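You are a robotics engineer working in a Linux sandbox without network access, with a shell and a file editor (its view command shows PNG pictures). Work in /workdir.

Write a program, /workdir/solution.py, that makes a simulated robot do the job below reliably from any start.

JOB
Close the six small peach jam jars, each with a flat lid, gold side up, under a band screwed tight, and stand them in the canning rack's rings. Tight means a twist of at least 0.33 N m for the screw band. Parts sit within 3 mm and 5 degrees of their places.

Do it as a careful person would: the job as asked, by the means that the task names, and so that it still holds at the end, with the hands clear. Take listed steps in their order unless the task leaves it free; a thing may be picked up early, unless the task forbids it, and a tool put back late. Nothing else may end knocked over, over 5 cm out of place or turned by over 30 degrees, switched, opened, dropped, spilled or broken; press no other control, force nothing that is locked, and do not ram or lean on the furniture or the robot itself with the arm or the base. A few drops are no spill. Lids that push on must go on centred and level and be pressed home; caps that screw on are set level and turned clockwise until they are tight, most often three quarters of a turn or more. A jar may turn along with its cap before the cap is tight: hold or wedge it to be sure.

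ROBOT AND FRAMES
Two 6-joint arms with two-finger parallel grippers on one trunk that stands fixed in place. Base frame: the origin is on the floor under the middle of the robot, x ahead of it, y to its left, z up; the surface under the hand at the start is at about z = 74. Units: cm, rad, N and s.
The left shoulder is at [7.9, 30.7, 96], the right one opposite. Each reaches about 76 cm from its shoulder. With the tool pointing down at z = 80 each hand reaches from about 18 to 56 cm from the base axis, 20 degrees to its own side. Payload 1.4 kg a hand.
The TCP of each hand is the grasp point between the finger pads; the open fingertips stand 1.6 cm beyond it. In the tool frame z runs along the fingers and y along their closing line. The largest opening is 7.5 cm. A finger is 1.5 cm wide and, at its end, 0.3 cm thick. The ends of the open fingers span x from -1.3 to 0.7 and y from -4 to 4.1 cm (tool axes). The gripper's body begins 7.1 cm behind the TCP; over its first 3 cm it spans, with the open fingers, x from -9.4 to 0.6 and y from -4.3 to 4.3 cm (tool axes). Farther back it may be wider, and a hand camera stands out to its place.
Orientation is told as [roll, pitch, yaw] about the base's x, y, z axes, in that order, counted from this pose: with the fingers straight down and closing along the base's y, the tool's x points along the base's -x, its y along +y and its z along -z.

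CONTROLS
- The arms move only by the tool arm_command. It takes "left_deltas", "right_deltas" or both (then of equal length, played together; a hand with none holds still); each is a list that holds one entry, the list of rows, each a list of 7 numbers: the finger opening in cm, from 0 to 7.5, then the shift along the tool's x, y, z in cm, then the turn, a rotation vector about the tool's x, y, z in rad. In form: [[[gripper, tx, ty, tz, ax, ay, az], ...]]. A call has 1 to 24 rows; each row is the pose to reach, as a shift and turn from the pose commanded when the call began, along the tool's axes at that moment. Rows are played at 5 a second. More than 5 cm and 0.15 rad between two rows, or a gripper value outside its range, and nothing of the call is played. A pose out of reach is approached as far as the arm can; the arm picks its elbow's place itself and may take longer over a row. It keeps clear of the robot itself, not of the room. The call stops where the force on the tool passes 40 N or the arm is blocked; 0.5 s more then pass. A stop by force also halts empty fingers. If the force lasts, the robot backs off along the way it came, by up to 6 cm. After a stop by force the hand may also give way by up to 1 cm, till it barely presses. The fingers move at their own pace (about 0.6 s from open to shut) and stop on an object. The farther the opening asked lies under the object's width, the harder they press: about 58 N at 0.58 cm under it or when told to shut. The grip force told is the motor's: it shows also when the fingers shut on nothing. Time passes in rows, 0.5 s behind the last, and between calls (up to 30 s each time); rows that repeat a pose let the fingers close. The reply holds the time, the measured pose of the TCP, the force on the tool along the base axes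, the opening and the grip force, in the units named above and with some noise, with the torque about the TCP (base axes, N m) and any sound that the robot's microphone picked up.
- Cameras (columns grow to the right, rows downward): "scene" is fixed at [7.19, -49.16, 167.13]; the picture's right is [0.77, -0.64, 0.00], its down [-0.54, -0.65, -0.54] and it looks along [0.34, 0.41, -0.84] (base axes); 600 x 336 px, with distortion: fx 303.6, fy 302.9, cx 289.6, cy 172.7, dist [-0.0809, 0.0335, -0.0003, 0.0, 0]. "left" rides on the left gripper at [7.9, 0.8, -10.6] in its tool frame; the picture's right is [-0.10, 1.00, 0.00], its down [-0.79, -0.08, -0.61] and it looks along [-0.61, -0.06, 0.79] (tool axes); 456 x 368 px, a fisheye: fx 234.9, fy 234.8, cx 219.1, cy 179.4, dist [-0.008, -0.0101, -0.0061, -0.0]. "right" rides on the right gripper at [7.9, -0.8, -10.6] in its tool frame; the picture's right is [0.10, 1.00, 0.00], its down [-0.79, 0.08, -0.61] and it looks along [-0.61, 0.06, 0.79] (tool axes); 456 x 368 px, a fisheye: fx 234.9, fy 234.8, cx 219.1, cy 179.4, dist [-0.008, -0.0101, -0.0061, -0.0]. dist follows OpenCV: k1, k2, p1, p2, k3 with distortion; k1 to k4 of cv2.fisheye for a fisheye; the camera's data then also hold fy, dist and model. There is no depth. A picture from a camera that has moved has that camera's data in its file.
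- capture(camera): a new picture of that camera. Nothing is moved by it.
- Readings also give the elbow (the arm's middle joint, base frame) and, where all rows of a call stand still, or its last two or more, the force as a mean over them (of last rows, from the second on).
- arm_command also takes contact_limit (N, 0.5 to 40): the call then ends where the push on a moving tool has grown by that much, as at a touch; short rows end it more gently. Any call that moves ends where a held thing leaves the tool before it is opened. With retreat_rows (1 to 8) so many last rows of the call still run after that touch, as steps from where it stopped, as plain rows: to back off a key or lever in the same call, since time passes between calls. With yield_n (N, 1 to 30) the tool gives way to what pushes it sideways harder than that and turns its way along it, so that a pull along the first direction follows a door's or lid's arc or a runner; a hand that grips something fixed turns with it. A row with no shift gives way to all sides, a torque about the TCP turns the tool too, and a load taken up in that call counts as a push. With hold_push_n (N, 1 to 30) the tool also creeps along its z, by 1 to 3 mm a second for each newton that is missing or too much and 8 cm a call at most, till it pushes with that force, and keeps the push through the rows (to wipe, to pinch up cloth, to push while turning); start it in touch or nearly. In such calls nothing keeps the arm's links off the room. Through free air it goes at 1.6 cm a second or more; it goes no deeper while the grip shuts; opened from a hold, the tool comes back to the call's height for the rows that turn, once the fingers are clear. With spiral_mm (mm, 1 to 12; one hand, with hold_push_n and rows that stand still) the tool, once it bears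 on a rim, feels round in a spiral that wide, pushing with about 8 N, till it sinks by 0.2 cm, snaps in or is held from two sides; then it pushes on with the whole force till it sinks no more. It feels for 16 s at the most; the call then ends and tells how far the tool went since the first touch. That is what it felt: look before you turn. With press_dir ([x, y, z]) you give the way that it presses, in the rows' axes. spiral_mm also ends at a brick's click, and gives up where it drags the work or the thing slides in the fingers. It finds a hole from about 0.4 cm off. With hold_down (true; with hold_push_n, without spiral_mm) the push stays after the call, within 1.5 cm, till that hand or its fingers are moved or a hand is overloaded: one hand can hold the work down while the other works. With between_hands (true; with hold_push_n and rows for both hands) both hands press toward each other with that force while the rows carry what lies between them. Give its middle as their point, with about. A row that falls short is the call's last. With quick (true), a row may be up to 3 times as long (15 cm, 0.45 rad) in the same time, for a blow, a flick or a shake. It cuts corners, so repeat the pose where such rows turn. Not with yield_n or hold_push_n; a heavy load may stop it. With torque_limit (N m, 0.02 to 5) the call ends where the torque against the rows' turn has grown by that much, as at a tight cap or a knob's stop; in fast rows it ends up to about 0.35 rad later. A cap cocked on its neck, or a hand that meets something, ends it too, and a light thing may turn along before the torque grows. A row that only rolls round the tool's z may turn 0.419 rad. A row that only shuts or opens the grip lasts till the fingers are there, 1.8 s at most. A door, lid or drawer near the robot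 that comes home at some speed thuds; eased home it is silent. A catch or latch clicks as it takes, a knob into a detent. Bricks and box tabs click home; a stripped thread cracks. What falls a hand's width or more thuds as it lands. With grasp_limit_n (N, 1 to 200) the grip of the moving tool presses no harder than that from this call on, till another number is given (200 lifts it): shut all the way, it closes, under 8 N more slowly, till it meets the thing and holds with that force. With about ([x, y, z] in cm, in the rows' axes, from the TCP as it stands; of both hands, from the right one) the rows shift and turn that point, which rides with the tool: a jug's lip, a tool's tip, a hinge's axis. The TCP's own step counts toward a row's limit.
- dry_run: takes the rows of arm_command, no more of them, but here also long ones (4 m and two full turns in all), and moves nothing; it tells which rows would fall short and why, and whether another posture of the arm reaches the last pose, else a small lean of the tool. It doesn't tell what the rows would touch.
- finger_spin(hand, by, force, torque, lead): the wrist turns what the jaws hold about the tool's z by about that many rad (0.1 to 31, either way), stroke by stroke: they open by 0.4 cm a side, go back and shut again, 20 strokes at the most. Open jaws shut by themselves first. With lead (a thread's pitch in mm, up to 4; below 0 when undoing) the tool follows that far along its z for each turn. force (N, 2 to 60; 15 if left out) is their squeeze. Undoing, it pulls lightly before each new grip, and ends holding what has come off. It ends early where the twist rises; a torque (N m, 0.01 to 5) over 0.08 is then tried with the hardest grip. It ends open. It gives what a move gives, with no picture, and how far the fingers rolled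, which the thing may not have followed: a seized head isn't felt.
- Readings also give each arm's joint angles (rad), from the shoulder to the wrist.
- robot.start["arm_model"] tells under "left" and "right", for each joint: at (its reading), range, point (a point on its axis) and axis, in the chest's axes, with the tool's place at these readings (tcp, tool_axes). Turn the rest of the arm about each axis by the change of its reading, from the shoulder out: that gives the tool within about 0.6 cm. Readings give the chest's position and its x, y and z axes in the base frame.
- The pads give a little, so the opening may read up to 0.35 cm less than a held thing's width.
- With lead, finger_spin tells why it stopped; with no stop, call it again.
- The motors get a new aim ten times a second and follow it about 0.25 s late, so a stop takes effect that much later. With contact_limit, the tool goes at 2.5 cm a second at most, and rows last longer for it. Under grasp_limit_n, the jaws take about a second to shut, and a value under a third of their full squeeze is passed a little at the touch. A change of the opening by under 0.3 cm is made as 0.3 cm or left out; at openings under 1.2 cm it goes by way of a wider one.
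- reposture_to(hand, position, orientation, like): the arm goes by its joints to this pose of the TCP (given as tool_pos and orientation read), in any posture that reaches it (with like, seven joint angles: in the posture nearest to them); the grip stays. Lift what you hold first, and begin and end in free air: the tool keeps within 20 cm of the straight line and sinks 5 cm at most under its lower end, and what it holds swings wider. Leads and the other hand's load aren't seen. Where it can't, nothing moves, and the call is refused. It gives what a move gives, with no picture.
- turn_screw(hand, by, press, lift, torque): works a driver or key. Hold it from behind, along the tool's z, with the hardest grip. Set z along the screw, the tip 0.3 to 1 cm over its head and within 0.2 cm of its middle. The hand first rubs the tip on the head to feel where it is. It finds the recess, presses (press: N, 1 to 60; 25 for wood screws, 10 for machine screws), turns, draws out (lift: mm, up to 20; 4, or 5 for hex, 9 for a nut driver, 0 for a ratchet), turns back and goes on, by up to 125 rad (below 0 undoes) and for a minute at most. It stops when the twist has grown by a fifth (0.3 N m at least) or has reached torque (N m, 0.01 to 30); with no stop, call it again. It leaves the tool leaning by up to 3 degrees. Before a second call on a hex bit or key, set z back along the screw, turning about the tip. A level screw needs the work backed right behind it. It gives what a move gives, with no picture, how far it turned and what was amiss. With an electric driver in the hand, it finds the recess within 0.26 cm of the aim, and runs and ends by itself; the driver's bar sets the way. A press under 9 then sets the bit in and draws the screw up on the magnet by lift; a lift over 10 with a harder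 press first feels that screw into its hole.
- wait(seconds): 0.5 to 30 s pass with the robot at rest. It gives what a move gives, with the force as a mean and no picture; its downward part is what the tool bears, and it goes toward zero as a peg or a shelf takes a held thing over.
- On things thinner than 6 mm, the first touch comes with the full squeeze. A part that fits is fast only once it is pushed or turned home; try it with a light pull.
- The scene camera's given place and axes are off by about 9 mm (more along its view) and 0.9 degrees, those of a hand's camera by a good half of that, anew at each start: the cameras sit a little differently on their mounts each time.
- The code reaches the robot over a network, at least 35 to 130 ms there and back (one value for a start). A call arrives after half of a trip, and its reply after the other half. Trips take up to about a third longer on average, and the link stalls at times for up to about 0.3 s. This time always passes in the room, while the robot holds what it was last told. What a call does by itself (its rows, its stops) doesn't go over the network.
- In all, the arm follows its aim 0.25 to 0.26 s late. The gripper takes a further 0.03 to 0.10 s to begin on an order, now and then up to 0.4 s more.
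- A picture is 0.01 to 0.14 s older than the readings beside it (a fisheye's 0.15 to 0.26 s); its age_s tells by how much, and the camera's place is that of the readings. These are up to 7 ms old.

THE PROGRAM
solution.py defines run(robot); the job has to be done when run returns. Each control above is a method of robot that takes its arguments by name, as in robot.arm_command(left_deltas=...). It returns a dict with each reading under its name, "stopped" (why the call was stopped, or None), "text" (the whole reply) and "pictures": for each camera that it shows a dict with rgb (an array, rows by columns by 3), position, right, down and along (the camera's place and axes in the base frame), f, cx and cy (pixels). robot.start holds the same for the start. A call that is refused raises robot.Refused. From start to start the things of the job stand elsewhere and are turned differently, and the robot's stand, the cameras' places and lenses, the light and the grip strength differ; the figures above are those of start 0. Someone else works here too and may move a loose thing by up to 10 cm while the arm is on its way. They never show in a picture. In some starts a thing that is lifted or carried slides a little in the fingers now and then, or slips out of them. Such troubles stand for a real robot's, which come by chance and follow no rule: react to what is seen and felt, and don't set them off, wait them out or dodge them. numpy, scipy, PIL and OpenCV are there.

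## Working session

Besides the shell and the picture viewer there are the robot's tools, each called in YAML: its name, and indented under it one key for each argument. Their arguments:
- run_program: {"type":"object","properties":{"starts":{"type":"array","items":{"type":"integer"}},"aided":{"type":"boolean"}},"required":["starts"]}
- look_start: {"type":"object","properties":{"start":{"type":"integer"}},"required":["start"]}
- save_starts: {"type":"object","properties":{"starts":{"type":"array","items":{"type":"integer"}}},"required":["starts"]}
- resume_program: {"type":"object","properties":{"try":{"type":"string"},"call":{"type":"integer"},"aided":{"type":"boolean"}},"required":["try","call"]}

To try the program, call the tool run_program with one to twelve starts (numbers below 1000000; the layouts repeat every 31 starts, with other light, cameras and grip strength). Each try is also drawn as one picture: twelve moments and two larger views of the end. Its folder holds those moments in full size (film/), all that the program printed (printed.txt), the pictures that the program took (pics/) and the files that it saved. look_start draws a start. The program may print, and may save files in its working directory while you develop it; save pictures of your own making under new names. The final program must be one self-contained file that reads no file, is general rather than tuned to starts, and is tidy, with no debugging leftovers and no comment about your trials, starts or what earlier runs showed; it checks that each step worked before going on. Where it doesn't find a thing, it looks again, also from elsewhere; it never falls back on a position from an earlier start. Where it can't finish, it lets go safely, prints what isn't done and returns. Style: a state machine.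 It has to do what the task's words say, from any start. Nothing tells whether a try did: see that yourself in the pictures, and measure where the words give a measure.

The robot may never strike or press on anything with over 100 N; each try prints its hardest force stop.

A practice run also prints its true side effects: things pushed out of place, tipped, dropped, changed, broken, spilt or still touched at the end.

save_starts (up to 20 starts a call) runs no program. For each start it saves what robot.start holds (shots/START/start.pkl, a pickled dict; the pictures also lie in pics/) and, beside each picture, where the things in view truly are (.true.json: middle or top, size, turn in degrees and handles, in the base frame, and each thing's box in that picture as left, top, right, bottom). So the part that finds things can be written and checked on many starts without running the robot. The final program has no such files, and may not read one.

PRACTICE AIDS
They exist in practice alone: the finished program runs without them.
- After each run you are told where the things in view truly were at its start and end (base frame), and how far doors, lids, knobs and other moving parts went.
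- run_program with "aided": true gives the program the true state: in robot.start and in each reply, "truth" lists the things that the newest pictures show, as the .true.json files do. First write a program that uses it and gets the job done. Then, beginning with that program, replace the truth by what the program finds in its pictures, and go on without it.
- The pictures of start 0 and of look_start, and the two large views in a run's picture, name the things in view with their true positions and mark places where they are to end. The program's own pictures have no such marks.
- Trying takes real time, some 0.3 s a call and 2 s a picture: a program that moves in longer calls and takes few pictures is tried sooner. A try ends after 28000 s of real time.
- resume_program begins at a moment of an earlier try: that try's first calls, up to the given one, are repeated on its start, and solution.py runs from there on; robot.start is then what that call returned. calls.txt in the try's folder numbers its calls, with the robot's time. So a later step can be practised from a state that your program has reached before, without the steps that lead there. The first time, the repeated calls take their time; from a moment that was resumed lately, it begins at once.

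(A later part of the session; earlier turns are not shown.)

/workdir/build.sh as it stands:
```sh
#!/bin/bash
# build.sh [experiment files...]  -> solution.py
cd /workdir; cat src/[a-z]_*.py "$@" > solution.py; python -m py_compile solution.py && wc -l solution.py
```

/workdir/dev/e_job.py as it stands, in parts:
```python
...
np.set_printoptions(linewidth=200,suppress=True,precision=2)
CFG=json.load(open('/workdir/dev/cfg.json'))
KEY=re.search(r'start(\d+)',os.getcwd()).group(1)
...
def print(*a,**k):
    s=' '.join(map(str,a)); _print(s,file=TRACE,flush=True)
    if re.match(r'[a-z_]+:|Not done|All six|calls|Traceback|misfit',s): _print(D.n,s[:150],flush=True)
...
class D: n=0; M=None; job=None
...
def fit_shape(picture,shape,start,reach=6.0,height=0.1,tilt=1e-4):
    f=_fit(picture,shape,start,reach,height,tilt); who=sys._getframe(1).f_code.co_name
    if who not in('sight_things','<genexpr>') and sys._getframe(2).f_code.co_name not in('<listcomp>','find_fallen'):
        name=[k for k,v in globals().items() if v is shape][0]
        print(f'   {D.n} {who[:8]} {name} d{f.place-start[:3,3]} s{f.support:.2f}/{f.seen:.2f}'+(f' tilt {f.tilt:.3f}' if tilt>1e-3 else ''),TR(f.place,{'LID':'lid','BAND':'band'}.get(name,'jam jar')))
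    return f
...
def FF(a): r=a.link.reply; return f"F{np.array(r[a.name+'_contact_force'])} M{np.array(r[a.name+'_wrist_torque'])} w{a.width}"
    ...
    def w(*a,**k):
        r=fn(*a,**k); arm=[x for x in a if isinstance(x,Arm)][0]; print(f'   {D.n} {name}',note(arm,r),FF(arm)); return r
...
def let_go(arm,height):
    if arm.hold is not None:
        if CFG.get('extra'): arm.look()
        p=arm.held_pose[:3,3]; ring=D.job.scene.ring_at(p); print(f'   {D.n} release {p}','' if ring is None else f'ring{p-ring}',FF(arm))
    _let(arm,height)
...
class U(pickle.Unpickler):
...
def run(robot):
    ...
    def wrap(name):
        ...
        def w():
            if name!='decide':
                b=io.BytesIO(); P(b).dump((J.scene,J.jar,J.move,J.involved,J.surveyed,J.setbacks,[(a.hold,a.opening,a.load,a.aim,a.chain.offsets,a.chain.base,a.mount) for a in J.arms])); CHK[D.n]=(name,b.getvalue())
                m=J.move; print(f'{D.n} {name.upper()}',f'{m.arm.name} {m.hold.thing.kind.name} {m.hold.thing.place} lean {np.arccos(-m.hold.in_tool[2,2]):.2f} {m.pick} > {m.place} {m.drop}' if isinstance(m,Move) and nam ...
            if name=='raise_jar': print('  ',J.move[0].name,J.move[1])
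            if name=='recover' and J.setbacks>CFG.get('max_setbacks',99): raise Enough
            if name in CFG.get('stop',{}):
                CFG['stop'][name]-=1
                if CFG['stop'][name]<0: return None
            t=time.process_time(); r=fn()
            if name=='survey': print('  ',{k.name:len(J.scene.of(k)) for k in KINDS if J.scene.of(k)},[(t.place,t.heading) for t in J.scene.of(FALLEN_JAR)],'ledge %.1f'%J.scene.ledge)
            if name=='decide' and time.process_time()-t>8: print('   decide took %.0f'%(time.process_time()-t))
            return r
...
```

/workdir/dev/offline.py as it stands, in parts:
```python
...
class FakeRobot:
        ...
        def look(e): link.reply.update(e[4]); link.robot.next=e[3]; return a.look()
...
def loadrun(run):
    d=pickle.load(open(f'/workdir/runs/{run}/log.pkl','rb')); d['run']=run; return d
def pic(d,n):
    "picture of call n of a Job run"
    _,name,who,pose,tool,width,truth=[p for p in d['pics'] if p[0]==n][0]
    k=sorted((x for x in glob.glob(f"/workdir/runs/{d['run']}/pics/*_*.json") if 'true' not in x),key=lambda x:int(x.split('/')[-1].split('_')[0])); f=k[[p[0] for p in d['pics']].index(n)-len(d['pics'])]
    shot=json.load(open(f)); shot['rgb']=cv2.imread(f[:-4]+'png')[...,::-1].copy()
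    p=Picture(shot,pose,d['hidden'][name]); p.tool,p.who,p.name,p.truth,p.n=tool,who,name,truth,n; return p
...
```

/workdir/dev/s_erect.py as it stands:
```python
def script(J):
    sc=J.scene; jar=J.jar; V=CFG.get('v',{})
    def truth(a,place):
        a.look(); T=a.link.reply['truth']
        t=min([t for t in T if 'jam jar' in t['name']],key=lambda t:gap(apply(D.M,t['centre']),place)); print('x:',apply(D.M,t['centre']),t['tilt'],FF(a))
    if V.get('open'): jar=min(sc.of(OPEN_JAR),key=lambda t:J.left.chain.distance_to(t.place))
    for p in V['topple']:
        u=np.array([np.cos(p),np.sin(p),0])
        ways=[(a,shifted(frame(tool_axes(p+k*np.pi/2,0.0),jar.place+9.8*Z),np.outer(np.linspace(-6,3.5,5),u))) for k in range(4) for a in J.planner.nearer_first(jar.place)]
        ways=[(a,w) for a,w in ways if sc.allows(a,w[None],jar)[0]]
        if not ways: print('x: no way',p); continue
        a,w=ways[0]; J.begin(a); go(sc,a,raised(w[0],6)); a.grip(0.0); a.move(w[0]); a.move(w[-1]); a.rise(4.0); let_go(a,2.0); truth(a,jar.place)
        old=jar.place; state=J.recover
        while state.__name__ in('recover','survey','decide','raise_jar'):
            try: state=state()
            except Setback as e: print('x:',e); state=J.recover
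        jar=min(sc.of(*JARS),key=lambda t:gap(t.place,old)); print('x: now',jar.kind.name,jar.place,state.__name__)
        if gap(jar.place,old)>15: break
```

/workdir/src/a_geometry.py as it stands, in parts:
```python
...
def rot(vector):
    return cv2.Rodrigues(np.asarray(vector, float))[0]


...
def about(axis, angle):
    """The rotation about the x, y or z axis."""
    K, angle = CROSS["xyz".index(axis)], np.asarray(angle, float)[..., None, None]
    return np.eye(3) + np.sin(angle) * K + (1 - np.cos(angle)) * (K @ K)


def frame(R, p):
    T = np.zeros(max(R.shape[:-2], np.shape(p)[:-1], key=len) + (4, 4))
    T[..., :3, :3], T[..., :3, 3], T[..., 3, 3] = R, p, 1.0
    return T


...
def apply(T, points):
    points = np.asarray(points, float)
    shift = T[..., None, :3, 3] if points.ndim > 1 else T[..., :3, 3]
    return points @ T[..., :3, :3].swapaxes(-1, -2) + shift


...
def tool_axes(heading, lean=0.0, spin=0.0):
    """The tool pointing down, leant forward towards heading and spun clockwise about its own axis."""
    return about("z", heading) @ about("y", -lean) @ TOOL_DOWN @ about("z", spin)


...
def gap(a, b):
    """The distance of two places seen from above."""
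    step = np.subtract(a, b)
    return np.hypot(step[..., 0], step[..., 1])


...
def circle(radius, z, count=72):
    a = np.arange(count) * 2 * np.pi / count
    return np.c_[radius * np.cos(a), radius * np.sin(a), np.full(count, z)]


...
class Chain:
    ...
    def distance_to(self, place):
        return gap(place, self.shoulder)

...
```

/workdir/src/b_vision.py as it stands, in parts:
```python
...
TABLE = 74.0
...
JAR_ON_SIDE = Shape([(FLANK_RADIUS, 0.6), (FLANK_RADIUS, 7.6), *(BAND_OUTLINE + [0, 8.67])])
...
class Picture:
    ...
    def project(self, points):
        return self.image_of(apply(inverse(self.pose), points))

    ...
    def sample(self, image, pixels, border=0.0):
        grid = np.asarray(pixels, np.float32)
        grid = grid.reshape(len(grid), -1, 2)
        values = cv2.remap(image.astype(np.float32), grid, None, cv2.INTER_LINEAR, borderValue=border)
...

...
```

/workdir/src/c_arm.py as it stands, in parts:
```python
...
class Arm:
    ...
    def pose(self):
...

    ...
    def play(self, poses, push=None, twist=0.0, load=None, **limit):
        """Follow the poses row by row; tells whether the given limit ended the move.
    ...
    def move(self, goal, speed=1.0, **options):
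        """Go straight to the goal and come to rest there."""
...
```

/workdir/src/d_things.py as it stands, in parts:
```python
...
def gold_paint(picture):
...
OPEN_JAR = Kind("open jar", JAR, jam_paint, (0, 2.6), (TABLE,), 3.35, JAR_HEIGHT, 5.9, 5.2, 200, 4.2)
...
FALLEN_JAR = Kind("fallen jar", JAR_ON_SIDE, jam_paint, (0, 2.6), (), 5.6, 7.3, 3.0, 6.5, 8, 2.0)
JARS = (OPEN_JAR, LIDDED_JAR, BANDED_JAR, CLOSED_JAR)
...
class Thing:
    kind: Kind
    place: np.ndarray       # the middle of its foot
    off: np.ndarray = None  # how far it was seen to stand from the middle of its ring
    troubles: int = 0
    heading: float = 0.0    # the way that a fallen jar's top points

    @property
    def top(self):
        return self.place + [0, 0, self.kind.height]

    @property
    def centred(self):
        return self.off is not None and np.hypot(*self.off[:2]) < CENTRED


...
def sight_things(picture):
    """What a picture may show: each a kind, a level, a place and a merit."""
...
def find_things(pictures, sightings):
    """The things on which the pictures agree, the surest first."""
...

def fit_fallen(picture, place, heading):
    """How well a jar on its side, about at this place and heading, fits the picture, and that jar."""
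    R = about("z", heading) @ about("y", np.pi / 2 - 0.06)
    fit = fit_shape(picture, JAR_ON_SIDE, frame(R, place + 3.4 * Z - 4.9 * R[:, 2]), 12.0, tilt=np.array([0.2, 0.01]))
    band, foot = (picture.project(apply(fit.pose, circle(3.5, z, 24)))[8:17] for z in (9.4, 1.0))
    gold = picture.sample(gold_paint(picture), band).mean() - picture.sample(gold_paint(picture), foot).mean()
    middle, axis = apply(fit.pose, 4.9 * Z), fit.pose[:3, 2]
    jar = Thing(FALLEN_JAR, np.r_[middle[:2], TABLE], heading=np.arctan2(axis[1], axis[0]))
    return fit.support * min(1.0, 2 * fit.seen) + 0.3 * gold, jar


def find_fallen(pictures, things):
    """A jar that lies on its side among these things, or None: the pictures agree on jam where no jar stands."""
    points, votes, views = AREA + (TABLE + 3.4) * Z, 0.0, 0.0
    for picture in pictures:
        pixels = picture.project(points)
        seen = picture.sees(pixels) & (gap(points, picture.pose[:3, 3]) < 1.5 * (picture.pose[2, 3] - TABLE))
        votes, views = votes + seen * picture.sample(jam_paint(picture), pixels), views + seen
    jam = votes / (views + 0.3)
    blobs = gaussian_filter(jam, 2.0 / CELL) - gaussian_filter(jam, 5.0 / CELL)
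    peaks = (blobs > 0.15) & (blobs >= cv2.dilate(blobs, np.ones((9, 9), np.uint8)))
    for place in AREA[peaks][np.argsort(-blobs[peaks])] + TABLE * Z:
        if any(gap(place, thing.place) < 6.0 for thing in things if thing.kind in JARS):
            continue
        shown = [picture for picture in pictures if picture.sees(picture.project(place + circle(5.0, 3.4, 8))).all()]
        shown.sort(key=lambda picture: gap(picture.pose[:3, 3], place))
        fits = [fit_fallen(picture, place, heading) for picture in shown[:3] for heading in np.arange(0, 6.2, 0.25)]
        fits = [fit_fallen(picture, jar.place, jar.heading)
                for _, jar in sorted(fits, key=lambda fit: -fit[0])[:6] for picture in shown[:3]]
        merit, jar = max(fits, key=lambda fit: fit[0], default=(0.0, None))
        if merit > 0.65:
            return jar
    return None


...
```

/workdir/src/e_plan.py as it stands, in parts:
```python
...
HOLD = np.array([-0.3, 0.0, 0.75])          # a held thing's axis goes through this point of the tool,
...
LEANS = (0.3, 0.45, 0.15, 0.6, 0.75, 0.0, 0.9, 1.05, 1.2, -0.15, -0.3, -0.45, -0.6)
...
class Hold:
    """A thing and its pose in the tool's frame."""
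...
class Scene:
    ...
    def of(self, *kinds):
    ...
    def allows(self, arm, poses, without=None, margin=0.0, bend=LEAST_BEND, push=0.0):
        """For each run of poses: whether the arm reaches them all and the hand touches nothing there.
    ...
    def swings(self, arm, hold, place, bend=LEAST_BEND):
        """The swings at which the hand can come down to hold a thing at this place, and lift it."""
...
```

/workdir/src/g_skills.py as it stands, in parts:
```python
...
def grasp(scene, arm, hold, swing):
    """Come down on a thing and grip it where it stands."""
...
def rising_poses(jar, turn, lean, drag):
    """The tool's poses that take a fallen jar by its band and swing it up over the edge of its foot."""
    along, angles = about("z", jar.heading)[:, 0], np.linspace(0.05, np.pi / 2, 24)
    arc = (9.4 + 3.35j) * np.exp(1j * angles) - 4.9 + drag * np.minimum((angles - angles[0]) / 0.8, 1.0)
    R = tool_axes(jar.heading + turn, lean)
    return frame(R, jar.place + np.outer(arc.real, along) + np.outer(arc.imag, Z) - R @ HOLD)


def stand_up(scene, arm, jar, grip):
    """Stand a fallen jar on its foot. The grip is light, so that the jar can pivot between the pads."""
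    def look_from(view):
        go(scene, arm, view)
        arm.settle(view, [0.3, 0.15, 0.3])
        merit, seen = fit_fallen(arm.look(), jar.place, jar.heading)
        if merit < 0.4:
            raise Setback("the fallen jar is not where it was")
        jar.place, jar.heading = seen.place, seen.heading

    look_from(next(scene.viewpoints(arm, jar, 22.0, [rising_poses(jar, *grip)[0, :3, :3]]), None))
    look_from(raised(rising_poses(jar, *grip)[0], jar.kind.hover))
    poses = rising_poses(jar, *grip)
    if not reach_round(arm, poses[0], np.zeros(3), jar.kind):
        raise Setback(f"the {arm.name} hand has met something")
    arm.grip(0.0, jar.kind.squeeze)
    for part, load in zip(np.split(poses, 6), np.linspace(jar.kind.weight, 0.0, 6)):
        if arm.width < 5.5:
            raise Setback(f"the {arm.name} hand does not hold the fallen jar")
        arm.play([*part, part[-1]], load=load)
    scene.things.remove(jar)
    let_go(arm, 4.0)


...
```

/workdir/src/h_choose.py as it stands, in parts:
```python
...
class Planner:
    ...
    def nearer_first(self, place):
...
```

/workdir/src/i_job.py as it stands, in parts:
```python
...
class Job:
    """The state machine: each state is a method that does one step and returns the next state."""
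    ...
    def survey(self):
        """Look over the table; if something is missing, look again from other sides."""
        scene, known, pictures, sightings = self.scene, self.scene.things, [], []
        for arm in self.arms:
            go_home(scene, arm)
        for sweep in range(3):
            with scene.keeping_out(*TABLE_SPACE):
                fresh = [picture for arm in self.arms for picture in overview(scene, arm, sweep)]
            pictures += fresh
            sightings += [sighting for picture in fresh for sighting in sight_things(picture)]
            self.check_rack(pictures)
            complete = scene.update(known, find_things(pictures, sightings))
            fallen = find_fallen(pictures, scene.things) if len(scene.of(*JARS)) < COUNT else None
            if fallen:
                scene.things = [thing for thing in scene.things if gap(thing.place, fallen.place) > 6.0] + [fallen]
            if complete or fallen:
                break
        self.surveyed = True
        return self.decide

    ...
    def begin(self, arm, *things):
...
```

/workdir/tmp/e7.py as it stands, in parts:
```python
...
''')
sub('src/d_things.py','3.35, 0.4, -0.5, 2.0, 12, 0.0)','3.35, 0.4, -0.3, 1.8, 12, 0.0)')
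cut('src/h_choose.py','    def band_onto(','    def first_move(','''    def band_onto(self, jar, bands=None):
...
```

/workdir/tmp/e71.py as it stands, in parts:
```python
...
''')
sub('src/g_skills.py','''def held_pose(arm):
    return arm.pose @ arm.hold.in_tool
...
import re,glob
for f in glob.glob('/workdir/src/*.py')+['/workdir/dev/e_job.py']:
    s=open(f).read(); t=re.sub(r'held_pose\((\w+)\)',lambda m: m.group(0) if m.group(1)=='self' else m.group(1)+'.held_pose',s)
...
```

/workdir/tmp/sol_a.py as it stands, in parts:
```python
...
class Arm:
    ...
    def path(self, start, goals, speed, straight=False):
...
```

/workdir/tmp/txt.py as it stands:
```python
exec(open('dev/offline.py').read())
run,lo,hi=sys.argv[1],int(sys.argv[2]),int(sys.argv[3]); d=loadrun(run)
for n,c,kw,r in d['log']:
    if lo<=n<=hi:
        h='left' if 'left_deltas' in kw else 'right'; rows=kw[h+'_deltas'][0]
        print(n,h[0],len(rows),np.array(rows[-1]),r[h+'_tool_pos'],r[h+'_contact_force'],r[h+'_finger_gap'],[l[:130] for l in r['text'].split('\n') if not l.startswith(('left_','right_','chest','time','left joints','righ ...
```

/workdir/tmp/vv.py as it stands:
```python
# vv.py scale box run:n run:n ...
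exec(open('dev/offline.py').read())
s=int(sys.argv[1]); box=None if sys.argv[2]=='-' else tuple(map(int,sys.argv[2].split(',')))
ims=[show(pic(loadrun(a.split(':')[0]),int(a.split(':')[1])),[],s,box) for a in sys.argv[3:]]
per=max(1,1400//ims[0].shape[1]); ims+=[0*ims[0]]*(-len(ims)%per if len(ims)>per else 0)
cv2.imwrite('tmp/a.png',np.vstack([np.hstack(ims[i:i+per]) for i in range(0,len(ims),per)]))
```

```bash
cd /workdir && python3 - <<'E'
import sys; sys.path.insert(0,'tmp'); from ed import *
sub('src/d_things.py',"    heading: float = 0.0    # the way that a fallen jar's top points\n","    pose: np.ndarray = None     # of a fallen jar\n")
cut('src/d_things.py','def fit_fallen(','def find_fallen(','''def lying(place, heading, slope):
    """The pose of a jar on its side, with its middle over this place; its top may rest on something."""
    R = about("z", heading) @ about("y", np.pi / 2 - slope)
    return frame(R, [*(place - 4.9 * R[:, 2])[:2], TABLE + 3.1 * np.cos(slope)])


def fit_fallen(picture, pose):
    """How well a jar on its side, at about this pose, fits the picture, and that jar."""
    fit = fit_shape(picture, JAR_ON_SIDE, pose, reach=12.0, tilt=np.array([0.2, 0.08]))
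    band, foot = (picture.sample(gold_paint(picture), picture.project(apply(fit.pose, circle(3.5, z, 24)[8:17])))
                  for z in (9.4, 1.0))
    place = np.r_[apply(fit.pose, 4.9 * Z)[:2], TABLE + 9.4 * max(fit.pose[2, 2] - 0.06, 0.0)]
    return fit.support * min(1.0, 2 * fit.seen) + 0.3 * np.mean(band - foot), Thing(FALLEN_JAR, place, pose=fit.pose)


''')
cut('src/d_things.py','        fits = [fit_fallen(picture, place, heading)','        merit, jar = max','''        fits = [fit_fallen(picture, lying(place, heading, slope))
                for picture, heading, slope in product(shown[:3], np.arange(0, 6.2, 0.3), (0.06, 0.5))]
        fits = [fit_fallen(picture, jar.pose) for _, jar in sorted(fits, key=lambda fit: -fit[0])[:6] for picture in shown[:3]]
''')
cut('src/g_skills.py','    along, angles = about("z", jar.heading)','def stand_up(','''    axis = jar.pose[:3, 2]
    heading, angles = np.arctan2(axis[1], axis[0]), np.linspace(np.arcsin(axis[2]), np.pi / 2, 24)
    arc = (9.4 + 3.3j) * np.exp(1j * angles) + drag * np.minimum(np.linspace(0, 2, 24), 1)
    way = np.outer((arc - arc[0]).real, about("z", heading)[:, 0]) + np.outer((arc - arc[0]).imag, Z)
    R = tool_axes(heading + turn, lean)
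    return frame(R, apply(jar.pose, 9.4 * Z) + way - R @ HOLD)


''')
sub('src/g_skills.py','fit_fallen(arm.look(), jar.place, jar.heading)','fit_fallen(arm.look(), jar.pose)')
sub('src/g_skills.py','jar.place, jar.heading = seen.place, seen.heading','jar.place, jar.pose = seen.place, seen.pose')
sub('dev/e_job.py','(t.place,t.heading)','(t.place,t.pose[:3,2])')
E
cat > tmp/fall.py <<'E'
import sys; sys.path.insert(0,'/workdir/dev'); from offline import *
run=sys.argv[1]; d=loadrun(run); a,b=map(int,sys.argv[2:4])
P=[pic(d,p[0]) for p in d['pics'] if a<=p[0]<=b and p[2]=='overview']
S=[s for p in P for s in sight_things(p)]; T=find_things(P,S); print(len(P),[(t.kind.name,t.place[:2].round(1)) for t in T if t.kind in JARS])
import offline
ff=offline.fit_fallen
def f2(p,h):
    r=ff(p,h)
    if r[0]>.6: print("  ",p.n,"%.2f"%r[0],apply(r[1].pose,4.9*Z),r[1].pose[:3,2])
    return r
offline.fit_fallen=f2
t=time.process_time(); j=find_fallen(P,T); print(j and (apply(j.pose,4.9*Z),j.pose[:3,2]),time.process_time()-t)
for p in P:
    for t in p.truth:
        if 'jam jar' in t['name'] and t['tilt']>30:
            l=min([t for t in p.truth if 'lid' in t['name']],key=lambda l:np.linalg.norm(np.subtract(l['centre'],t['centre'])))
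            c,l=apply(d['M'],t['centre']),apply(d['M'],l['centre']); print('true',p.n,c,(l-c)/np.linalg.norm(l-c)); sys.exit()
E
python3 tmp/fall.py 029_start12 413 452 | tail -5;  python3 tmp/fall.py 027_start3 634 675 | tail -5; python3 tmp/fall.py 037_start12 449 490 | tail -9; tail -12 runs/037_start12/trace.txt | cut -c1-200
```

```text
   415 0.62 [33.78 -6.1  77.29] [0.75 0.67 0.04]
   438 0.67 [33.49 -7.49 79.34] [0.7  0.48 0.53]
   440 0.62 [33.92 -5.93 78.7 ] [0.58 0.7  0.41]
(array([33.87, -5.93, 77.2 ]), array([0.62, 0.79, 0.02])) 3.6085698110000006
true 415 [33.91 -6.09 77.3 ] [0.62 0.78 0.06]
   661 0.96 [ 40.06 -13.23  77.  ] [ 0.91  0.42 -0.01]
   657 0.84 [ 39.93 -12.74  77.35] [0.9  0.44 0.06]
   661 0.73 [ 39.63 -12.45  79.03] [0.74 0.48 0.46]
(array([ 40.06, -12.86,  77.22]), array([0.93, 0.37, 0.03])) 3.743521137
true 636 [ 39.78 -13.29  77.4 ] [0.91 0.42 0.04]
   458 0.79 [38.25 -5.06 79.49] [ 0.82 -0.07  0.56]
   477 0.75 [38.4  -5.52 79.3 ] [ 0.85 -0.03  0.52]
   458 0.75 [38.27 -4.86 79.28] [0.86 0.06 0.51]
   479 0.82 [38.49 -5.58 79.39] [ 0.81 -0.21  0.54]
   477 0.82 [38.52 -5.43 79.19] [ 0.84 -0.21  0.51]
   458 0.75 [38.49 -5.74 79.08] [ 0.85 -0.2   0.49]
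   458 0.61 [37.76 -7.57 77.07] [ 0.69 -0.73 -0.  ]
(array([38.43, -5.46, 79.11]), array([ 0.87, -0.08,  0.49])) 3.906278999
true 454 [38.53 -5.53 79.  ] [ 0.85 -0.11  0.51]
x: [32.92 -5.08 78.9 ] 0 F[-0.4 -0.3  0.1] M[-0.02 -0.01 -0.02] w7.5
406 RECOVER 
409 SURVEY 
   {'open jar': 4, 'closed jar': 2, 'lid': 4, 'band': 4} [] ledge 16.0
x: now closed jar [32.85 -4.94 74.  ] stand_in_rack
x: [38.53 -5.53 79.  ] 59 F[ 0.   0.4 -0.4] M[ 0.02 -0.02 -0.02] w7.47
449 RECOVER 
452 SURVEY 
   {'open jar': 4, 'closed jar': 1, 'lid': 4, 'band': 4, 'fallen jar': 1} [(array([38.59, -6.55, 74.  ]), np.float64(-0.36952044676246104))] ledge 16.0
x: now closed jar [53.01  9.   74.55] shift
calls 484 setbacks 0 cpu 9
```

```bash
cd /workdir && python3 - <<'E'
s=open('dev/s_erect.py').read()
s=s.replace("jar.place+9.8*Z","jar.place+11.0*Z").replace("a.move(w[-1]);","a.move(w[-1],2.0);")
s=s.replace("        u=np.array([np.cos(p),np.sin(p),0])\n","        u=np.array([np.cos(p or 0),np.sin(p or 0),0])\n").replace("tool_axes(p+k","tool_axes((p or 0)+k")
s=s.replace("        if not ways:","        if not ways and p is not None:").replace("        a,w=ways[0]; J.begin(a);","        if p is not None: a,w=ways[0]; J.begin(a);")
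open('dev/s_erect.py','w').write(s)
E
echo '{"resume":["029_start12",398],"state":"decide","script":"s_erect.py","max_setbacks":0,"v":{"topple":[null,-1.5,2.8,1.6,0.3]}}' > dev/cfg.json; ./build.sh dev/e_job.py
```

```text
2346 solution.py
```

resume_program:
  try: "037_start12"
  call: 449
  aided: true

```text
start 12: the program ran to its end; ended at 894 s after 38 calls; force stops 0; side effects: none; picture: runs/038_start12/film.png
truly, at the start (base frame, cm): canning rack middle [48.3, -0.9, 75.6], turned -89.0 degrees; small peach jam jar middle [66.5, 47.6, 78.9], turned -141.0 degrees; flat jam lid middle [48.8, -26.5, 76.0], turned -171.0 degrees; small peach jam jar middle [28.1, 20.6, 78.9], turned -124.0 degrees; flat jam lid middle [50.4, -36.3, 76.0], turned -171.0 degrees; small peach jam jar middle [63.5, 2.7, 78.9], turned -105.0 degrees; flat jam lid middle [52.0, -46.2, 76.0], turned -171.0 degrees; small peach jam jar middle [54.6, 42.7, 78.9], turned -172.0 degrees; flat jam lid middle [58.7, -24.9, 76.0], turned -171.0 degrees; small peach jam jar middle [41.9, 31.2, 78.9], turned -93.0 degrees; flat jam lid middle [60.3, -34.7, 76.0], turned -171.0 degrees; small peach jam jar middle [42.0, 42.1, 78.9], turned 74.0 degrees; flat jam lid middle [61.9, -44.6, 76.0], turned -171.0 degrees; screw band middle [29.9, -14.7, 74.8], turned 69.0 degrees; screw band middle [29.7, 31.4, 74.8], turned -107.0 degrees; screw band middle [34.6, -32.4, 74.8], turned -157.0 degrees
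truly, at the end (base frame, cm): canning rack middle [48.3, -0.9, 75.6], turned -89.0 degrees; small peach jam jar middle [66.5, 47.6, 78.9], turned -141.0 degrees; flat jam lid middle [53.0, 9.1, 84.3], turned 163.0 degrees; small peach jam jar middle [52.9, 9.0, 79.4], turned 127.0 degrees; flat jam lid middle [42.8, -6.3, 81.5], turned 114.0 degrees; small peach jam jar middle [38.6, -5.7, 79.0], turned 172.0 degrees; flat jam lid middle [52.0, -46.2, 76.0], turned -171.0 degrees; small peach jam jar middle [54.6, 42.7, 78.9], turned -172.0 degrees; flat jam lid middle [58.7, -24.9, 76.0], turned -171.0 degrees; small peach jam jar middle [41.9, 31.2, 78.9], turned -93.0 degrees; flat jam lid middle [60.3, -34.7, 76.0], turned -171.0 degrees; small peach jam jar middle [42.0, 42.1, 78.9], turned 74.0 degrees; flat jam lid middle [61.9, -44.6, 76.0], turned -171.0 degrees; screw band middle [52.9, 9.0, 83.9], turned 137.0 degrees; screw band middle [29.7, 31.4, 74.8], turned -107.0 degrees; screw band middle [42.5, -6.2, 81.4], turned -106.0 degrees
ing_poses(jar, *grip)[0, :3, :3]]), None))
    ~~~~~~~~~^^^^^^^^^^^^^^^^^^^^^^^^^^^^^^^^^^^^^^^^^^^^^^^^^^^^^^^^^^^^^^^^^^^^^^^^^^^^^^^^^^^^^
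  File "solution.py", line 1832, in look_from
    merit, seen = fit_fallen(arm.look(), jar.pose)
                  ~~~~~~~~~~^^^^^^^^^^^^^^^^^^^^^^
  File "solution.py", line 916, in fit_fallen
    fit = fit_shape(picture, JAR_ON_SIDE, pose, reach=12.0, tilt=np.array([0.2, 0.08]))
  File "solution.py", line 2254, in fit_shape
    print(f'   {D.n} {who[:8]} {name} d{f.place-start[:3,3]} s{f.support:.2f}/{f.seen:.2f}'+(f' tilt {f.tilt:.3f}' if tilt>1e-3 else ''),TR(f.place,{'LID':'lid','BAND':'band'}.get(name,'jam jar')))
                                                                                                                      ^^^^^^^^^
ValueError: The truth value of an array with more than one element is ambiguous. Use a.any() or a.all()

436 calls 436 setbacks 0 cpu 6
```

```bash
cd /workdir && sed -i "s/if tilt>1e-3 else/if np.max(tilt)>1e-3 else/" dev/e_job.py && ./build.sh dev/e_job.py
```

```text
2346 solution.py
```

resume_program:
  try: "037_start12"
  call: 449
  aided: true

```text
start 12: the program ran to its end; ended at 1183 s after 194 calls; force stops 0; side effects: none; picture: runs/039_start12/film.png
truly, at the start (base frame, cm): canning rack middle [48.3, -0.9, 75.6], turned -89.0 degrees; small peach jam jar middle [66.5, 47.6, 78.9], turned -141.0 degrees; flat jam lid middle [48.8, -26.5, 76.0], turned -171.0 degrees; small peach jam jar middle [28.1, 20.6, 78.9], turned -124.0 degrees; flat jam lid middle [50.4, -36.3, 76.0], turned -171.0 degrees; small peach jam jar middle [63.5, 2.7, 78.9], turned -105.0 degrees; flat jam lid middle [52.0, -46.2, 76.0], turned -171.0 degrees; small peach jam jar middle [54.6, 42.7, 78.9], turned -172.0 degrees; flat jam lid middle [58.7, -24.9, 76.0], turned -171.0 degrees; small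 peach jam jar middle [41.9, 31.2, 78.9], turned -93.0 degrees; flat jam lid middle [60.3, -34.7, 76.0], turned -171.0 degrees; small peach jam jar middle [42.0, 42.1, 78.9], turned 74.0 degrees; flat jam lid middle [61.9, -44.6, 76.0], turned -171.0 degrees; screw band middle [29.9, -14.7, 74.8], turned 69.0 degrees; screw band middle [29.7, 31.4, 74.8], turned -107.0 degrees; screw band middle [34.6, -32.4, 74.8], turned -157.0 degrees
truly, at the end (base frame, cm): canning rack middle [48.3, -0.9, 75.6], turned -89.0 degrees; small peach jam jar middle [66.5, 47.6, 78.9], turned -141.0 degrees; flat jam lid middle [53.0, 9.1, 84.3], turned 163.0 degrees; small peach jam jar middle [52.9, 9.0, 79.4], turned 127.0 degrees; flat jam lid middle [32.8, -3.6, 83.8], turned 138.0 degrees; small peach jam jar middle [32.8, -3.6, 78.9], turned 178.0 degrees; flat jam lid middle [52.0, -46.2, 76.0], turned -171.0 degrees; small peach jam jar middle [54.6, 42.7, 78.9], turned -172.0 degrees; flat jam lid middle [58.7, -24.9, 76.0], turned -171.0 degrees; small peach jam jar middle [41.9, 31.2, 78.9], turned -93.0 degrees; flat jam lid middle [60.3, -34.7, 76.0], turned -171.0 degrees; small peach jam jar middle [42.0, 42.1, 78.9], turned 74.0 degrees; flat jam lid middle [61.9, -44.6, 76.0], turned -171.0 degrees; screw band middle [52.9, 9.0, 83.9], turned 137.0 degrees; screw band middle [29.7, 31.4, 74.8], turned -107.0 degrees; screw band middle [32.8, -3.6, 83.4], turned -108.0 degrees
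491 x: now jar with a loose band [32.87 -5.03 74.  ] regrip_band
499 x: [ 33.78 -11.17  77.4 ] 86 F[-0.3  0.   0.1] M[ 0.04 -0.01  0.01] w7.47
592 x: now jar with a loose band [32.58 -3.27 74.  ] regrip_band
592 once: a pose is out of the left arm's reach
592 calls 592 setbacks 1 cpu 19
```

```bash
cd /workdir && cut -c1-190 runs/039_start12/trace.txt | grep -v "RECOVER\|SURVEY" | head -50
```

```text
   {'open jar': 4, 'closed jar': 1, 'lid': 4, 'band': 4, 'fallen jar': 1} [(array([38.28, -5.63, 77.63]), array([ 0.89, -0.08,  0.45]))] ledge 16.0
433 RAISE_JAR 
   right (0.0, 0.0, 0.0)
   436 fit_fall JAR_ON_SIDE d[ 0.36 -0.01  0.01] s0.69/1.00 tilt 1.059 true-est [ 4.26 -0.26 -3.1 ] t59
   439 fit_fall JAR_ON_SIDE d[ 0.19 -0.15 -0.03] s0.59/1.00 tilt 1.047 true-est [ 4.07 -0.11 -3.07] t59
   {'open jar': 4, 'jar with a loose band': 1, 'closed jar': 1, 'lid': 4, 'band': 4} [] ledge 16.0
x: now jar with a loose band [32.87 -5.03 74.  ] regrip_band
x: [ 33.78 -11.17  77.4 ] 86 F[-0.3  0.   0.1] M[ 0.04 -0.01  0.01] w7.47
   {'open jar': 4, 'closed jar': 1, 'lid': 4, 'band': 4, 'fallen jar': 1} [(array([ 33.48, -11.01,  74.79]), array([ 0.16, -0.98,  0.14]))] ledge 16.0
534 RAISE_JAR 
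   right (0.0, -0.3, 0.0)
   537 fit_fall JAR_ON_SIDE d[ 0.16 -0.26 -0.05] s0.60/1.00 tilt 1.424 true-est [ 0.91 -4.68 -3.89] t86
   540 fit_fall JAR_ON_SIDE d[ 0.12 -0.04 -0.03] s0.59/1.00 tilt 1.443 true-est [ 0.79 -4.64 -3.86] t86
   {'open jar': 4, 'jar with a loose band': 1, 'closed jar': 1, 'lid': 4, 'band': 4} [] ledge 16.0
x: now jar with a loose band [32.58 -3.27 74.  ] regrip_band
once: a pose is out of the left arm's reach
calls 592 setbacks 1 cpu 19
```

```bash
cd /workdir
tar czf bak/$(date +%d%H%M).tgz src dev tmp/*.py; echo '{"resume":["029_start12",398],"state":"decide","script":"s_erect.py","max_setbacks":0,"v":{"open":1,"topple":[-0.9]}}' > dev/cfg.json; ./build.sh dev/e_job.py
```

```text
2346 solution.py
```

resume_program:
  try: "029_start12"
  call: 398
  aided: true

```text
start 12: the program ran to its end; ended at 799 s after 44 calls; force stops 0; side effects: none; picture: runs/040_start12/film.png
truly, at the start (base frame, cm): canning rack middle [48.3, -0.9, 75.6], turned -89.0 degrees; small peach jam jar middle [66.5, 47.6, 78.9], turned -141.0 degrees; flat jam lid middle [48.8, -26.5, 76.0], turned -171.0 degrees; small peach jam jar middle [28.1, 20.6, 78.9], turned -124.0 degrees; flat jam lid middle [50.4, -36.3, 76.0], turned -171.0 degrees; small peach jam jar middle [63.5, 2.7, 78.9], turned -105.0 degrees; flat jam lid middle [52.0, -46.2, 76.0], turned -171.0 degrees; small peach jam jar middle [54.6, 42.7, 78.9], turned -172.0 degrees; flat jam lid middle [58.7, -24.9, 76.0], turned -171.0 degrees; small peach jam jar middle [41.9, 31.2, 78.9], turned -93.0 degrees; flat jam lid middle [60.3, -34.7, 76.0], turned -171.0 degrees; small peach jam jar middle [42.0, 42.1, 78.9], turned 74.0 degrees; flat jam lid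 middle [61.9, -44.6, 76.0], turned -171.0 degrees; screw band middle [29.9, -14.7, 74.8], turned 69.0 degrees; screw band middle [29.7, 31.4, 74.8], turned -107.0 degrees; screw band middle [34.6, -32.4, 74.8], turned -157.0 degrees
truly, at the end (base frame, cm): canning rack middle [48.3, -0.8, 75.6], turned -89.0 degrees; small peach jam jar middle [66.5, 47.6, 78.9], turned -141.0 degrees; flat jam lid middle [53.0, 9.1, 84.3], turned 163.0 degrees; small peach jam jar middle [52.9, 9.0, 79.4], turned 127.0 degrees; flat jam lid middle [27.7, -10.3, 83.8], turned 135.0 degrees; small peach jam jar middle [27.6, -10.3, 78.9], turned 175.0 degrees; flat jam lid middle [52.0, -46.2, 76.0], turned -171.0 degrees; small peach jam jar middle [54.6, 42.7, 78.9], turned -172.0 degrees; flat jam lid middle [58.7, -24.9, 76.0], turned -171.0 degrees; small peach jam jar middle [45.0, 26.6, 78.9], turned -97.0 degrees; flat jam lid middle [60.3, -34.7, 76.0], turned -171.0 degrees; small peach jam jar middle [42.0, 42.1, 78.9], turned 74.0 degrees; flat jam lid middle [61.9, -44.6, 76.0], turned -171.0 degrees; screw band middle [52.9, 9.0, 83.9], turned 137.0 degrees; screw band middle [29.7, 31.4, 74.8], turned -107.0 degrees; screw band middle [27.6, -10.3, 83.4], turned -111.0 degrees
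407 x: [44.64 26.83 78.9 ] 0 F[ 0.1  0.7 -0.4] M[ 0.03 -0.02 -0.05] w7.5
442 x: now open jar [44.7  26.78 74.  ] stand_in_rack
442 calls 442 setbacks 0 cpu 4
```

```bash
cd /workdir && sed -i 's/a.move(w\[-1\],2.0);/a.play([raised(w[2],-1.0),raised(w[4],-1.5),raised(shifted(w[4],2*u),-1.5)]);/' dev/s_erect.py && echo '{"resume":["029_start12",398],"state":"decide","script":"s_erect.py","max_setbacks":0,"v":{"open":1,"topple":[-1.9,-0.5]}}' > dev/cfg.json; ./build.sh dev/e_job.py
```

```text
2346 solution.py
```

resume_program:
  try: "029_start12"
  call: 398
  aided: true

```text
start 12: the program ran to its end; ended at 809 s after 48 calls; force stops 1, the hardest at 40 N; side effects: none; picture: runs/041_start12/film.png
truly, at the start (base frame, cm): canning rack middle [48.3, -0.9, 75.6], turned -89.0 degrees; small peach jam jar middle [66.5, 47.6, 78.9], turned -141.0 degrees; flat jam lid middle [48.8, -26.5, 76.0], turned -171.0 degrees; small peach jam jar middle [28.1, 20.6, 78.9], turned -124.0 degrees; flat jam lid middle [50.4, -36.3, 76.0], turned -171.0 degrees; small peach jam jar middle [63.5, 2.7, 78.9], turned -105.0 degrees; flat jam lid middle [52.0, -46.2, 76.0], turned -171.0 degrees; small peach jam jar middle [54.6, 42.7, 78.9], turned -172.0 degrees; flat jam lid middle [58.7, -24.9, 76.0], turned -171.0 degrees; small peach jam jar middle [41.9, 31.2, 78.9], turned -93.0 degrees; flat jam lid middle [60.3, -34.7, 76.0], turned -171.0 degrees; small peach jam jar middle [42.0, 42.1, 78.9], turned 74.0 degrees; flat jam lid middle [61.9, -44.6, 76.0], turned -171.0 degrees; screw band middle [29.9, -14.7, 74.8], turned 69.0 degrees; screw band middle [29.7, 31.4, 74.8], turned -107.0 degrees; screw band middle [34.6, -32.4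, 74.8], turned -157.0 degrees
truly, at the end (base frame, cm): canning rack middle [48.3, -0.8, 75.6], turned -89.0 degrees; small peach jam jar middle [66.5, 47.6, 78.9], turned -141.0 degrees; flat jam lid middle [53.0, 9.1, 84.3], turned 163.0 degrees; small peach jam jar middle [52.9, 9.0, 79.4], turned 127.0 degrees; flat jam lid middle [27.7, -10.3, 83.8], turned 135.0 degrees; small peach jam jar middle [27.6, -10.3, 78.9], turned 175.0 degrees; flat jam lid middle [52.0, -46.2, 76.0], turned -171.0 degrees; small peach jam jar middle [54.6, 42.7, 78.9], turned -172.0 degrees; flat jam lid middle [58.7, -24.9, 76.0], turned -171.0 degrees; small peach jam jar middle [38.5, 23.7, 78.9], turned -128.0 degrees; flat jam lid middle [60.3, -34.7, 76.0], turned -171.0 degrees; small peach jam jar middle [42.0, 42.1, 78.9], turned 74.0 degrees; flat jam lid middle [61.9, -44.6, 76.0], turned -171.0 degrees; screw band middle [52.9, 9.0, 83.9], turned 137.0 degrees; screw band middle [29.7, 31.4, 74.8], turned -107.0 degrees; screw band middle [27.6, -10.3, 83.4], turned -111.0 degrees
407 x: [38.17 23.87 78.9 ] 0 F[-0.1 -0.5  0.3] M[0.03 0.   0.02] w7.5
442 x: now open jar [38.13 23.87 74.  ] stand_in_rack
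446 once: stopped in row 3 (left hand): the force on the tool passed its limit at 40 N (the readings are from after the stop); the commanded pose is now t
446 calls 446 setbacks 1 cpu 4
```

```bash
cd /workdir && cat > dev/s_erect.py <<'E'
def script(J):
    sc=J.scene; jar=J.jar; V=CFG.get('v',{})
    def truth(a,place):
        a.look(); T=a.link.reply['truth']
        t=min([t for t in T if 'jam jar' in t['name']],key=lambda t:gap(apply(D.M,t['centre']),place)); print('x:',apply(D.M,t['centre']),t['tilt'],FF(a))
    if V.get('open'): jar=min(sc.of(OPEN_JAR),key=lambda t:J.left.chain.distance_to(t.place))
    for p in V['topple']:
        u=np.array([np.cos(p),np.sin(p),0]); edge=jar.place+3.3*u; ways=[]
        for a in J.planner.nearer_first(jar.place):
            for lean in LEANS:
                h=Hold(jar,lean)
                for sw in sc.swings(a,h,jar.place):
                    T=h.pose(a,jar.place,sw)
                    w=np.array([frame(rot(t*np.cross(Z,u)),edge+0.4*Z)@frame(np.eye(3),-edge)@T for t in np.linspace(0,0.8,10)])
                    if abs(T[:3,1]@u)<0.3 and sc.allows(a,w[None],jar,bend=0.6)[0]: ways.append((a,h,sw,w))
        if not ways: print('x: no way',p); continue
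        a,h,sw,w=ways[0]; J.begin(a); grasp(sc,a,h,sw); a.play([*w,w[-1],w[-1]],load=3.0); let_go(a,5.0); truth(a,jar.place)
        old=jar.place; state=J.recover
        while state.__name__ in('recover','survey','decide','raise_jar'):
            try: state=state()
            except Setback as e: print('x:',e); state=J.recover
        jar=min(sc.of(*JARS),key=lambda t:gap(t.place,old)); print('x: now',jar.kind.name,jar.place,state.__name__)
        if gap(jar.place,old)>15: break
E
echo '{"resume":["029_start12",398],"state":"decide","script":"s_erect.py","max_setbacks":0,"v":{"open":1,"topple":[-0.9]}}' > dev/cfg.json; ./build.sh dev/e_job.py
```

```text
2346 solution.py
```

resume_program:
  try: "029_start12"
  call: 398
  aided: true

```text
start 12: the program ran to its end; ended at 1069 s after 182 calls; force stops 0; side effects: none; picture: runs/042_start12/film.png
truly, at the start (base frame, cm): canning rack middle [48.3, -0.9, 75.6], turned -89.0 degrees; small peach jam jar middle [66.5, 47.6, 78.9], turned -141.0 degrees; flat jam lid middle [48.8, -26.5, 76.0], turned -171.0 degrees; small peach jam jar middle [28.1, 20.6, 78.9], turned -124.0 degrees; flat jam lid middle [50.4, -36.3, 76.0], turned -171.0 degrees; small peach jam jar middle [63.5, 2.7, 78.9], turned -105.0 degrees; flat jam lid middle [52.0, -46.2, 76.0], turned -171.0 degrees; small peach jam jar middle [54.6, 42.7, 78.9], turned -172.0 degrees; flat jam lid middle [58.7, -24.9, 76.0], turned -171.0 degrees; small peach jam jar middle [41.9, 31.2, 78.9], turned -93.0 degrees; flat jam lid middle [60.3, -34.7, 76.0], turned -171.0 degrees; small peach jam jar middle [42.0, 42.1, 78.9], turned 74.0 degrees; flat jam lid middle [61.9, -44.6, 76.0], turned -171.0 degrees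; screw band middle [29.9, -14.7, 74.8], turned 69.0 degrees; screw band middle [29.7, 31.4, 74.8], turned -107.0 degrees; screw band middle [34.6, -32.4, 74.8], turned -157.0 degrees
truly, at the end (base frame, cm): canning rack middle [48.3, -0.8, 75.6], turned -89.0 degrees; small peach jam jar middle [66.5, 47.6, 78.9], turned -141.0 degrees; flat jam lid middle [53.0, 9.1, 84.3], turned 163.0 degrees; small peach jam jar middle [52.9, 9.0, 79.4], turned 127.0 degrees; flat jam lid middle [27.7, -10.3, 83.8], turned 135.0 degrees; small peach jam jar middle [27.6, -10.3, 78.9], turned 175.0 degrees; flat jam lid middle [52.0, -46.2, 76.0], turned -171.0 degrees; small peach jam jar middle [54.6, 42.7, 78.9], turned -172.0 degrees; flat jam lid middle [58.7, -24.9, 76.0], turned -171.0 degrees; small peach jam jar middle [47.0, 27.7, 78.9], turned -159.0 degrees; flat jam lid middle [60.3, -34.7, 76.0], turned -171.0 degrees; small peach jam jar middle [42.0, 42.1, 78.9], turned 74.0 degrees; flat jam lid middle [61.9, -44.6, 76.0], turned -171.0 degrees; screw band middle [52.9, 9.0, 83.9], turned 137.0 degrees; screw band middle [29.7, 31.4, 74.8], turned -107.0 degrees; screw band middle [27.6, -10.3, 83.4], turned -111.0 degrees
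413 x: [47.15 26.15 77.3 ] 88 F[ 0.1  0.3 -1.6] M[ 0.   -0.02 -0.01] w7.5
458 x: the left hand does not hold the fallen jar
544 x: stopped in row 3 (left hand): the held thing left the tool; the commanded pose is now the measured one
580 x: now open jar [46.65 28.   74.  ] stand_in_rack
580 calls 580 setbacks 0 cpu 22
```

```bash
cd /workdir && cut -c1-200 runs/042_start12/trace.txt | grep -v "RECOVER\|SURVEY" | tail -n +5 | head -30; python3 - <<'E'
import sys; sys.path.insert(0,'/workdir/dev'); from offline import *
d=loadrun('042_start12'); print([(p[0],p[2]) for p in d['pics'] if p[2]!='overview'])
E
```

```text
x: [47.15 26.15 77.3 ] 88 F[ 0.1  0.3 -1.6] M[ 0.   -0.02 -0.01] w7.5
   {'open jar': 3, 'closed jar': 2, 'lid': 4, 'band': 4, 'fallen jar': 1} [(array([47.24, 26.75, 77.84]), array([ 0.62, -0.63,  0.47]))] ledge 16.0
448 RAISE_JAR 
   left (0.0, 0.15, 0.0)
   450 fit_fall JAR_ON_SIDE d[ 0.59 -0.91  0.03] s0.54/1.00 tilt 1.087 true-est [ 2.36 -2.76 -4.27] t88
   452 fit_fall JAR_ON_SIDE d[ 0.11 -0.01  0.02] s0.51/1.00 tilt 1.106 true-est [ 2.25 -2.75 -4.29] t88
x: the left hand does not hold the fallen jar
   {'open jar': 3, 'closed jar': 2, 'lid': 4, 'band': 4, 'fallen jar': 1} [(array([47.34, 26.29, 74.  ]), array([-0.67,  0.74, -0.05]))] ledge 16.0
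529 RAISE_JAR 
   left (3.141592653589793, 0.3, 2.5)
   532 fit_fall JAR_ON_SIDE d[ 0.18 -0.57 -0.  ] s0.60/1.00 tilt 1.647 true-est [-3.58  4.14 -4.43] t88
   534 fit_fall JAR_ON_SIDE d[0.25 0.02 0.02] s0.45/1.00 tilt 1.620 true-est [-3.82  4.12 -4.45] t88
  [544] stopped: stopped in row 3 (left hand): the held thing left the tool; the commanded pose is now the measured one
x: stopped in row 3 (left hand): the held thing left the tool; the commanded pose is now the measured one
   {'open jar': 4, 'closed jar': 2, 'lid': 4, 'band': 4} [] ledge 16.0
x: now open jar [46.65 28.   74.  ] stand_in_rack
calls 580 setbacks 0 cpu 22
[(401, 'locate'), (403, 'grasp'), (413, 'truth'), (450, 'look_from'), (452, 'look_from'), (532, 'look_from'), (534, 'look_from')]
```

```bash
cd /workdir && python3 tmp/vv.py 1 - 042_start12:450 042_start12:452 042_start12:532 042_start12:534 >/dev/null; python3 - <<'E'
import sys; sys.path.insert(0,'/workdir/dev'); from offline import *
d=loadrun('042_start12')
out=[]
for n in (450,452,532,534):
    p=pic(d,n); out.append(cv2.getRectSubPix(cv2.resize(p.rgb[...,::-1],None,fx=2,fy=2,interpolation=cv2.INTER_CUBIC),(330,330),((p.project(np.array([47.15,26.15,77.3]))+.5)*2).tolist()))
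cv2.imwrite('tmp/a.png',np.hstack(out))
t=[t for t in p.truth if t['tilt']>30]; print(t)
E
```

```text
[{'name': 'small peach jam jar', 'centre': [47.6, 26.0, 77.3], 'size': [6.7, 6.7, 9.8], 'yaw': -137.0, 'tilt': 88, 'foot_top_z': [72.6, 81.9]}]
```

View /workdir/tmp/a.png

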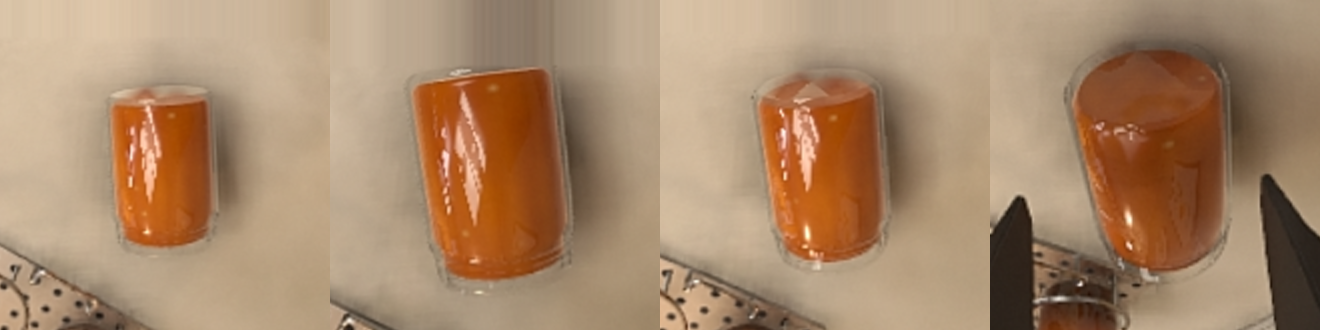

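```bash
cd /workdir && python3 - <<'E'
import sys; sys.path.insert(0,'/workdir/dev'); from offline import *
d=loadrun('042_start12')
for p in d['pics']:
    if p[0]>533:
        t=[t for t in p[-1] if 'jam jar' in t['name'] and gap(np.array(t['centre']),np.array([47,27,0]))<8]
        if t: print(p[0],t[0]['centre'],t[0]['tilt'],t[0]['yaw']); 
        if p[0]>552: break
E
python3 tmp/txt.py 042_start12 536 546 | cut -c1-200
```

```text
534 [47.6, 26.0, 77.3] 88 -137.0
550 [47.0, 27.7, 78.9] 180 -159.0
552 [47.0, 27.7, 78.9] 180 -159.0
554 [47.0, 27.7, 78.9] 180 -159.0
536 l 6 [ 7.5   0.41 -0.03  1.07  0.    0.   -0.  ] [44.9, 29.08, 80.49] [0.4, 0.3, -0.2] 7.5 
537 l 7 [ 7.5   0.42 -0.02  1.17  0.    0.   -0.  ] [44.82, 29.08, 79.35] [0.3, -0.1, 0.4] 7.5 
538 l 7 [ 7.5   0.37  0.04  1.18 -0.   -0.    0.  ] [44.8, 29.11, 78.1] [0.3, 0.4, 0.5] 7.5 
539 l 6 [ 7.5   0.3   0.03  1.09 -0.   -0.    0.  ] [44.86, 29.11, 76.99] [-0.2, -1.0, -0.1] 7.5 
540 l 2 [0. 0. 0. 0. 0. 0. 0.] [44.87, 29.06, 76.89] [-1.0, 0.4, 1.6] 6.23 
541 l 5 [ 0.   -1.23  0.38 -2.27 -0.01 -0.01  0.  ] [44.68, 29.13, 78.1] [2.5, -0.2, -3.3] 6.26 
542 l 5 [ 0.   -1.91  0.11 -2.55 -0.01 -0.01  0.01] [45.28, 28.46, 80.97] [0.2, 0.1, -3.0] 6.23 
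543 l 5 [ 0.   -1.98  0.18 -1.26 -0.01 -0.   -0.  ] [46.18, 27.52, 82.9] [0.2, -0.5, -3.4] 6.17 
544 l 5 [ 0.   -2.83  0.23 -0.04 -0.   -0.01  0.  ] [48.0, 26.47, 84.27] [-0.4, -0.5, 1.0] 6.01 ['stopped in row 3 (left hand): the held thing left the tool; the commanded pose is now the measured one
545 l 2 [7.5 0.  0.  0.  0.  0.  0. ] [48.01, 26.46, 84.28] [0.0, -0.1, -0.4] 7.5 
546 l 4 [ 7.5  0.  -0.   0.   0.   0.  -0. ] [48.01, 26.46, 84.28] [0.0, 0.1, 0.1] 7.5 
```

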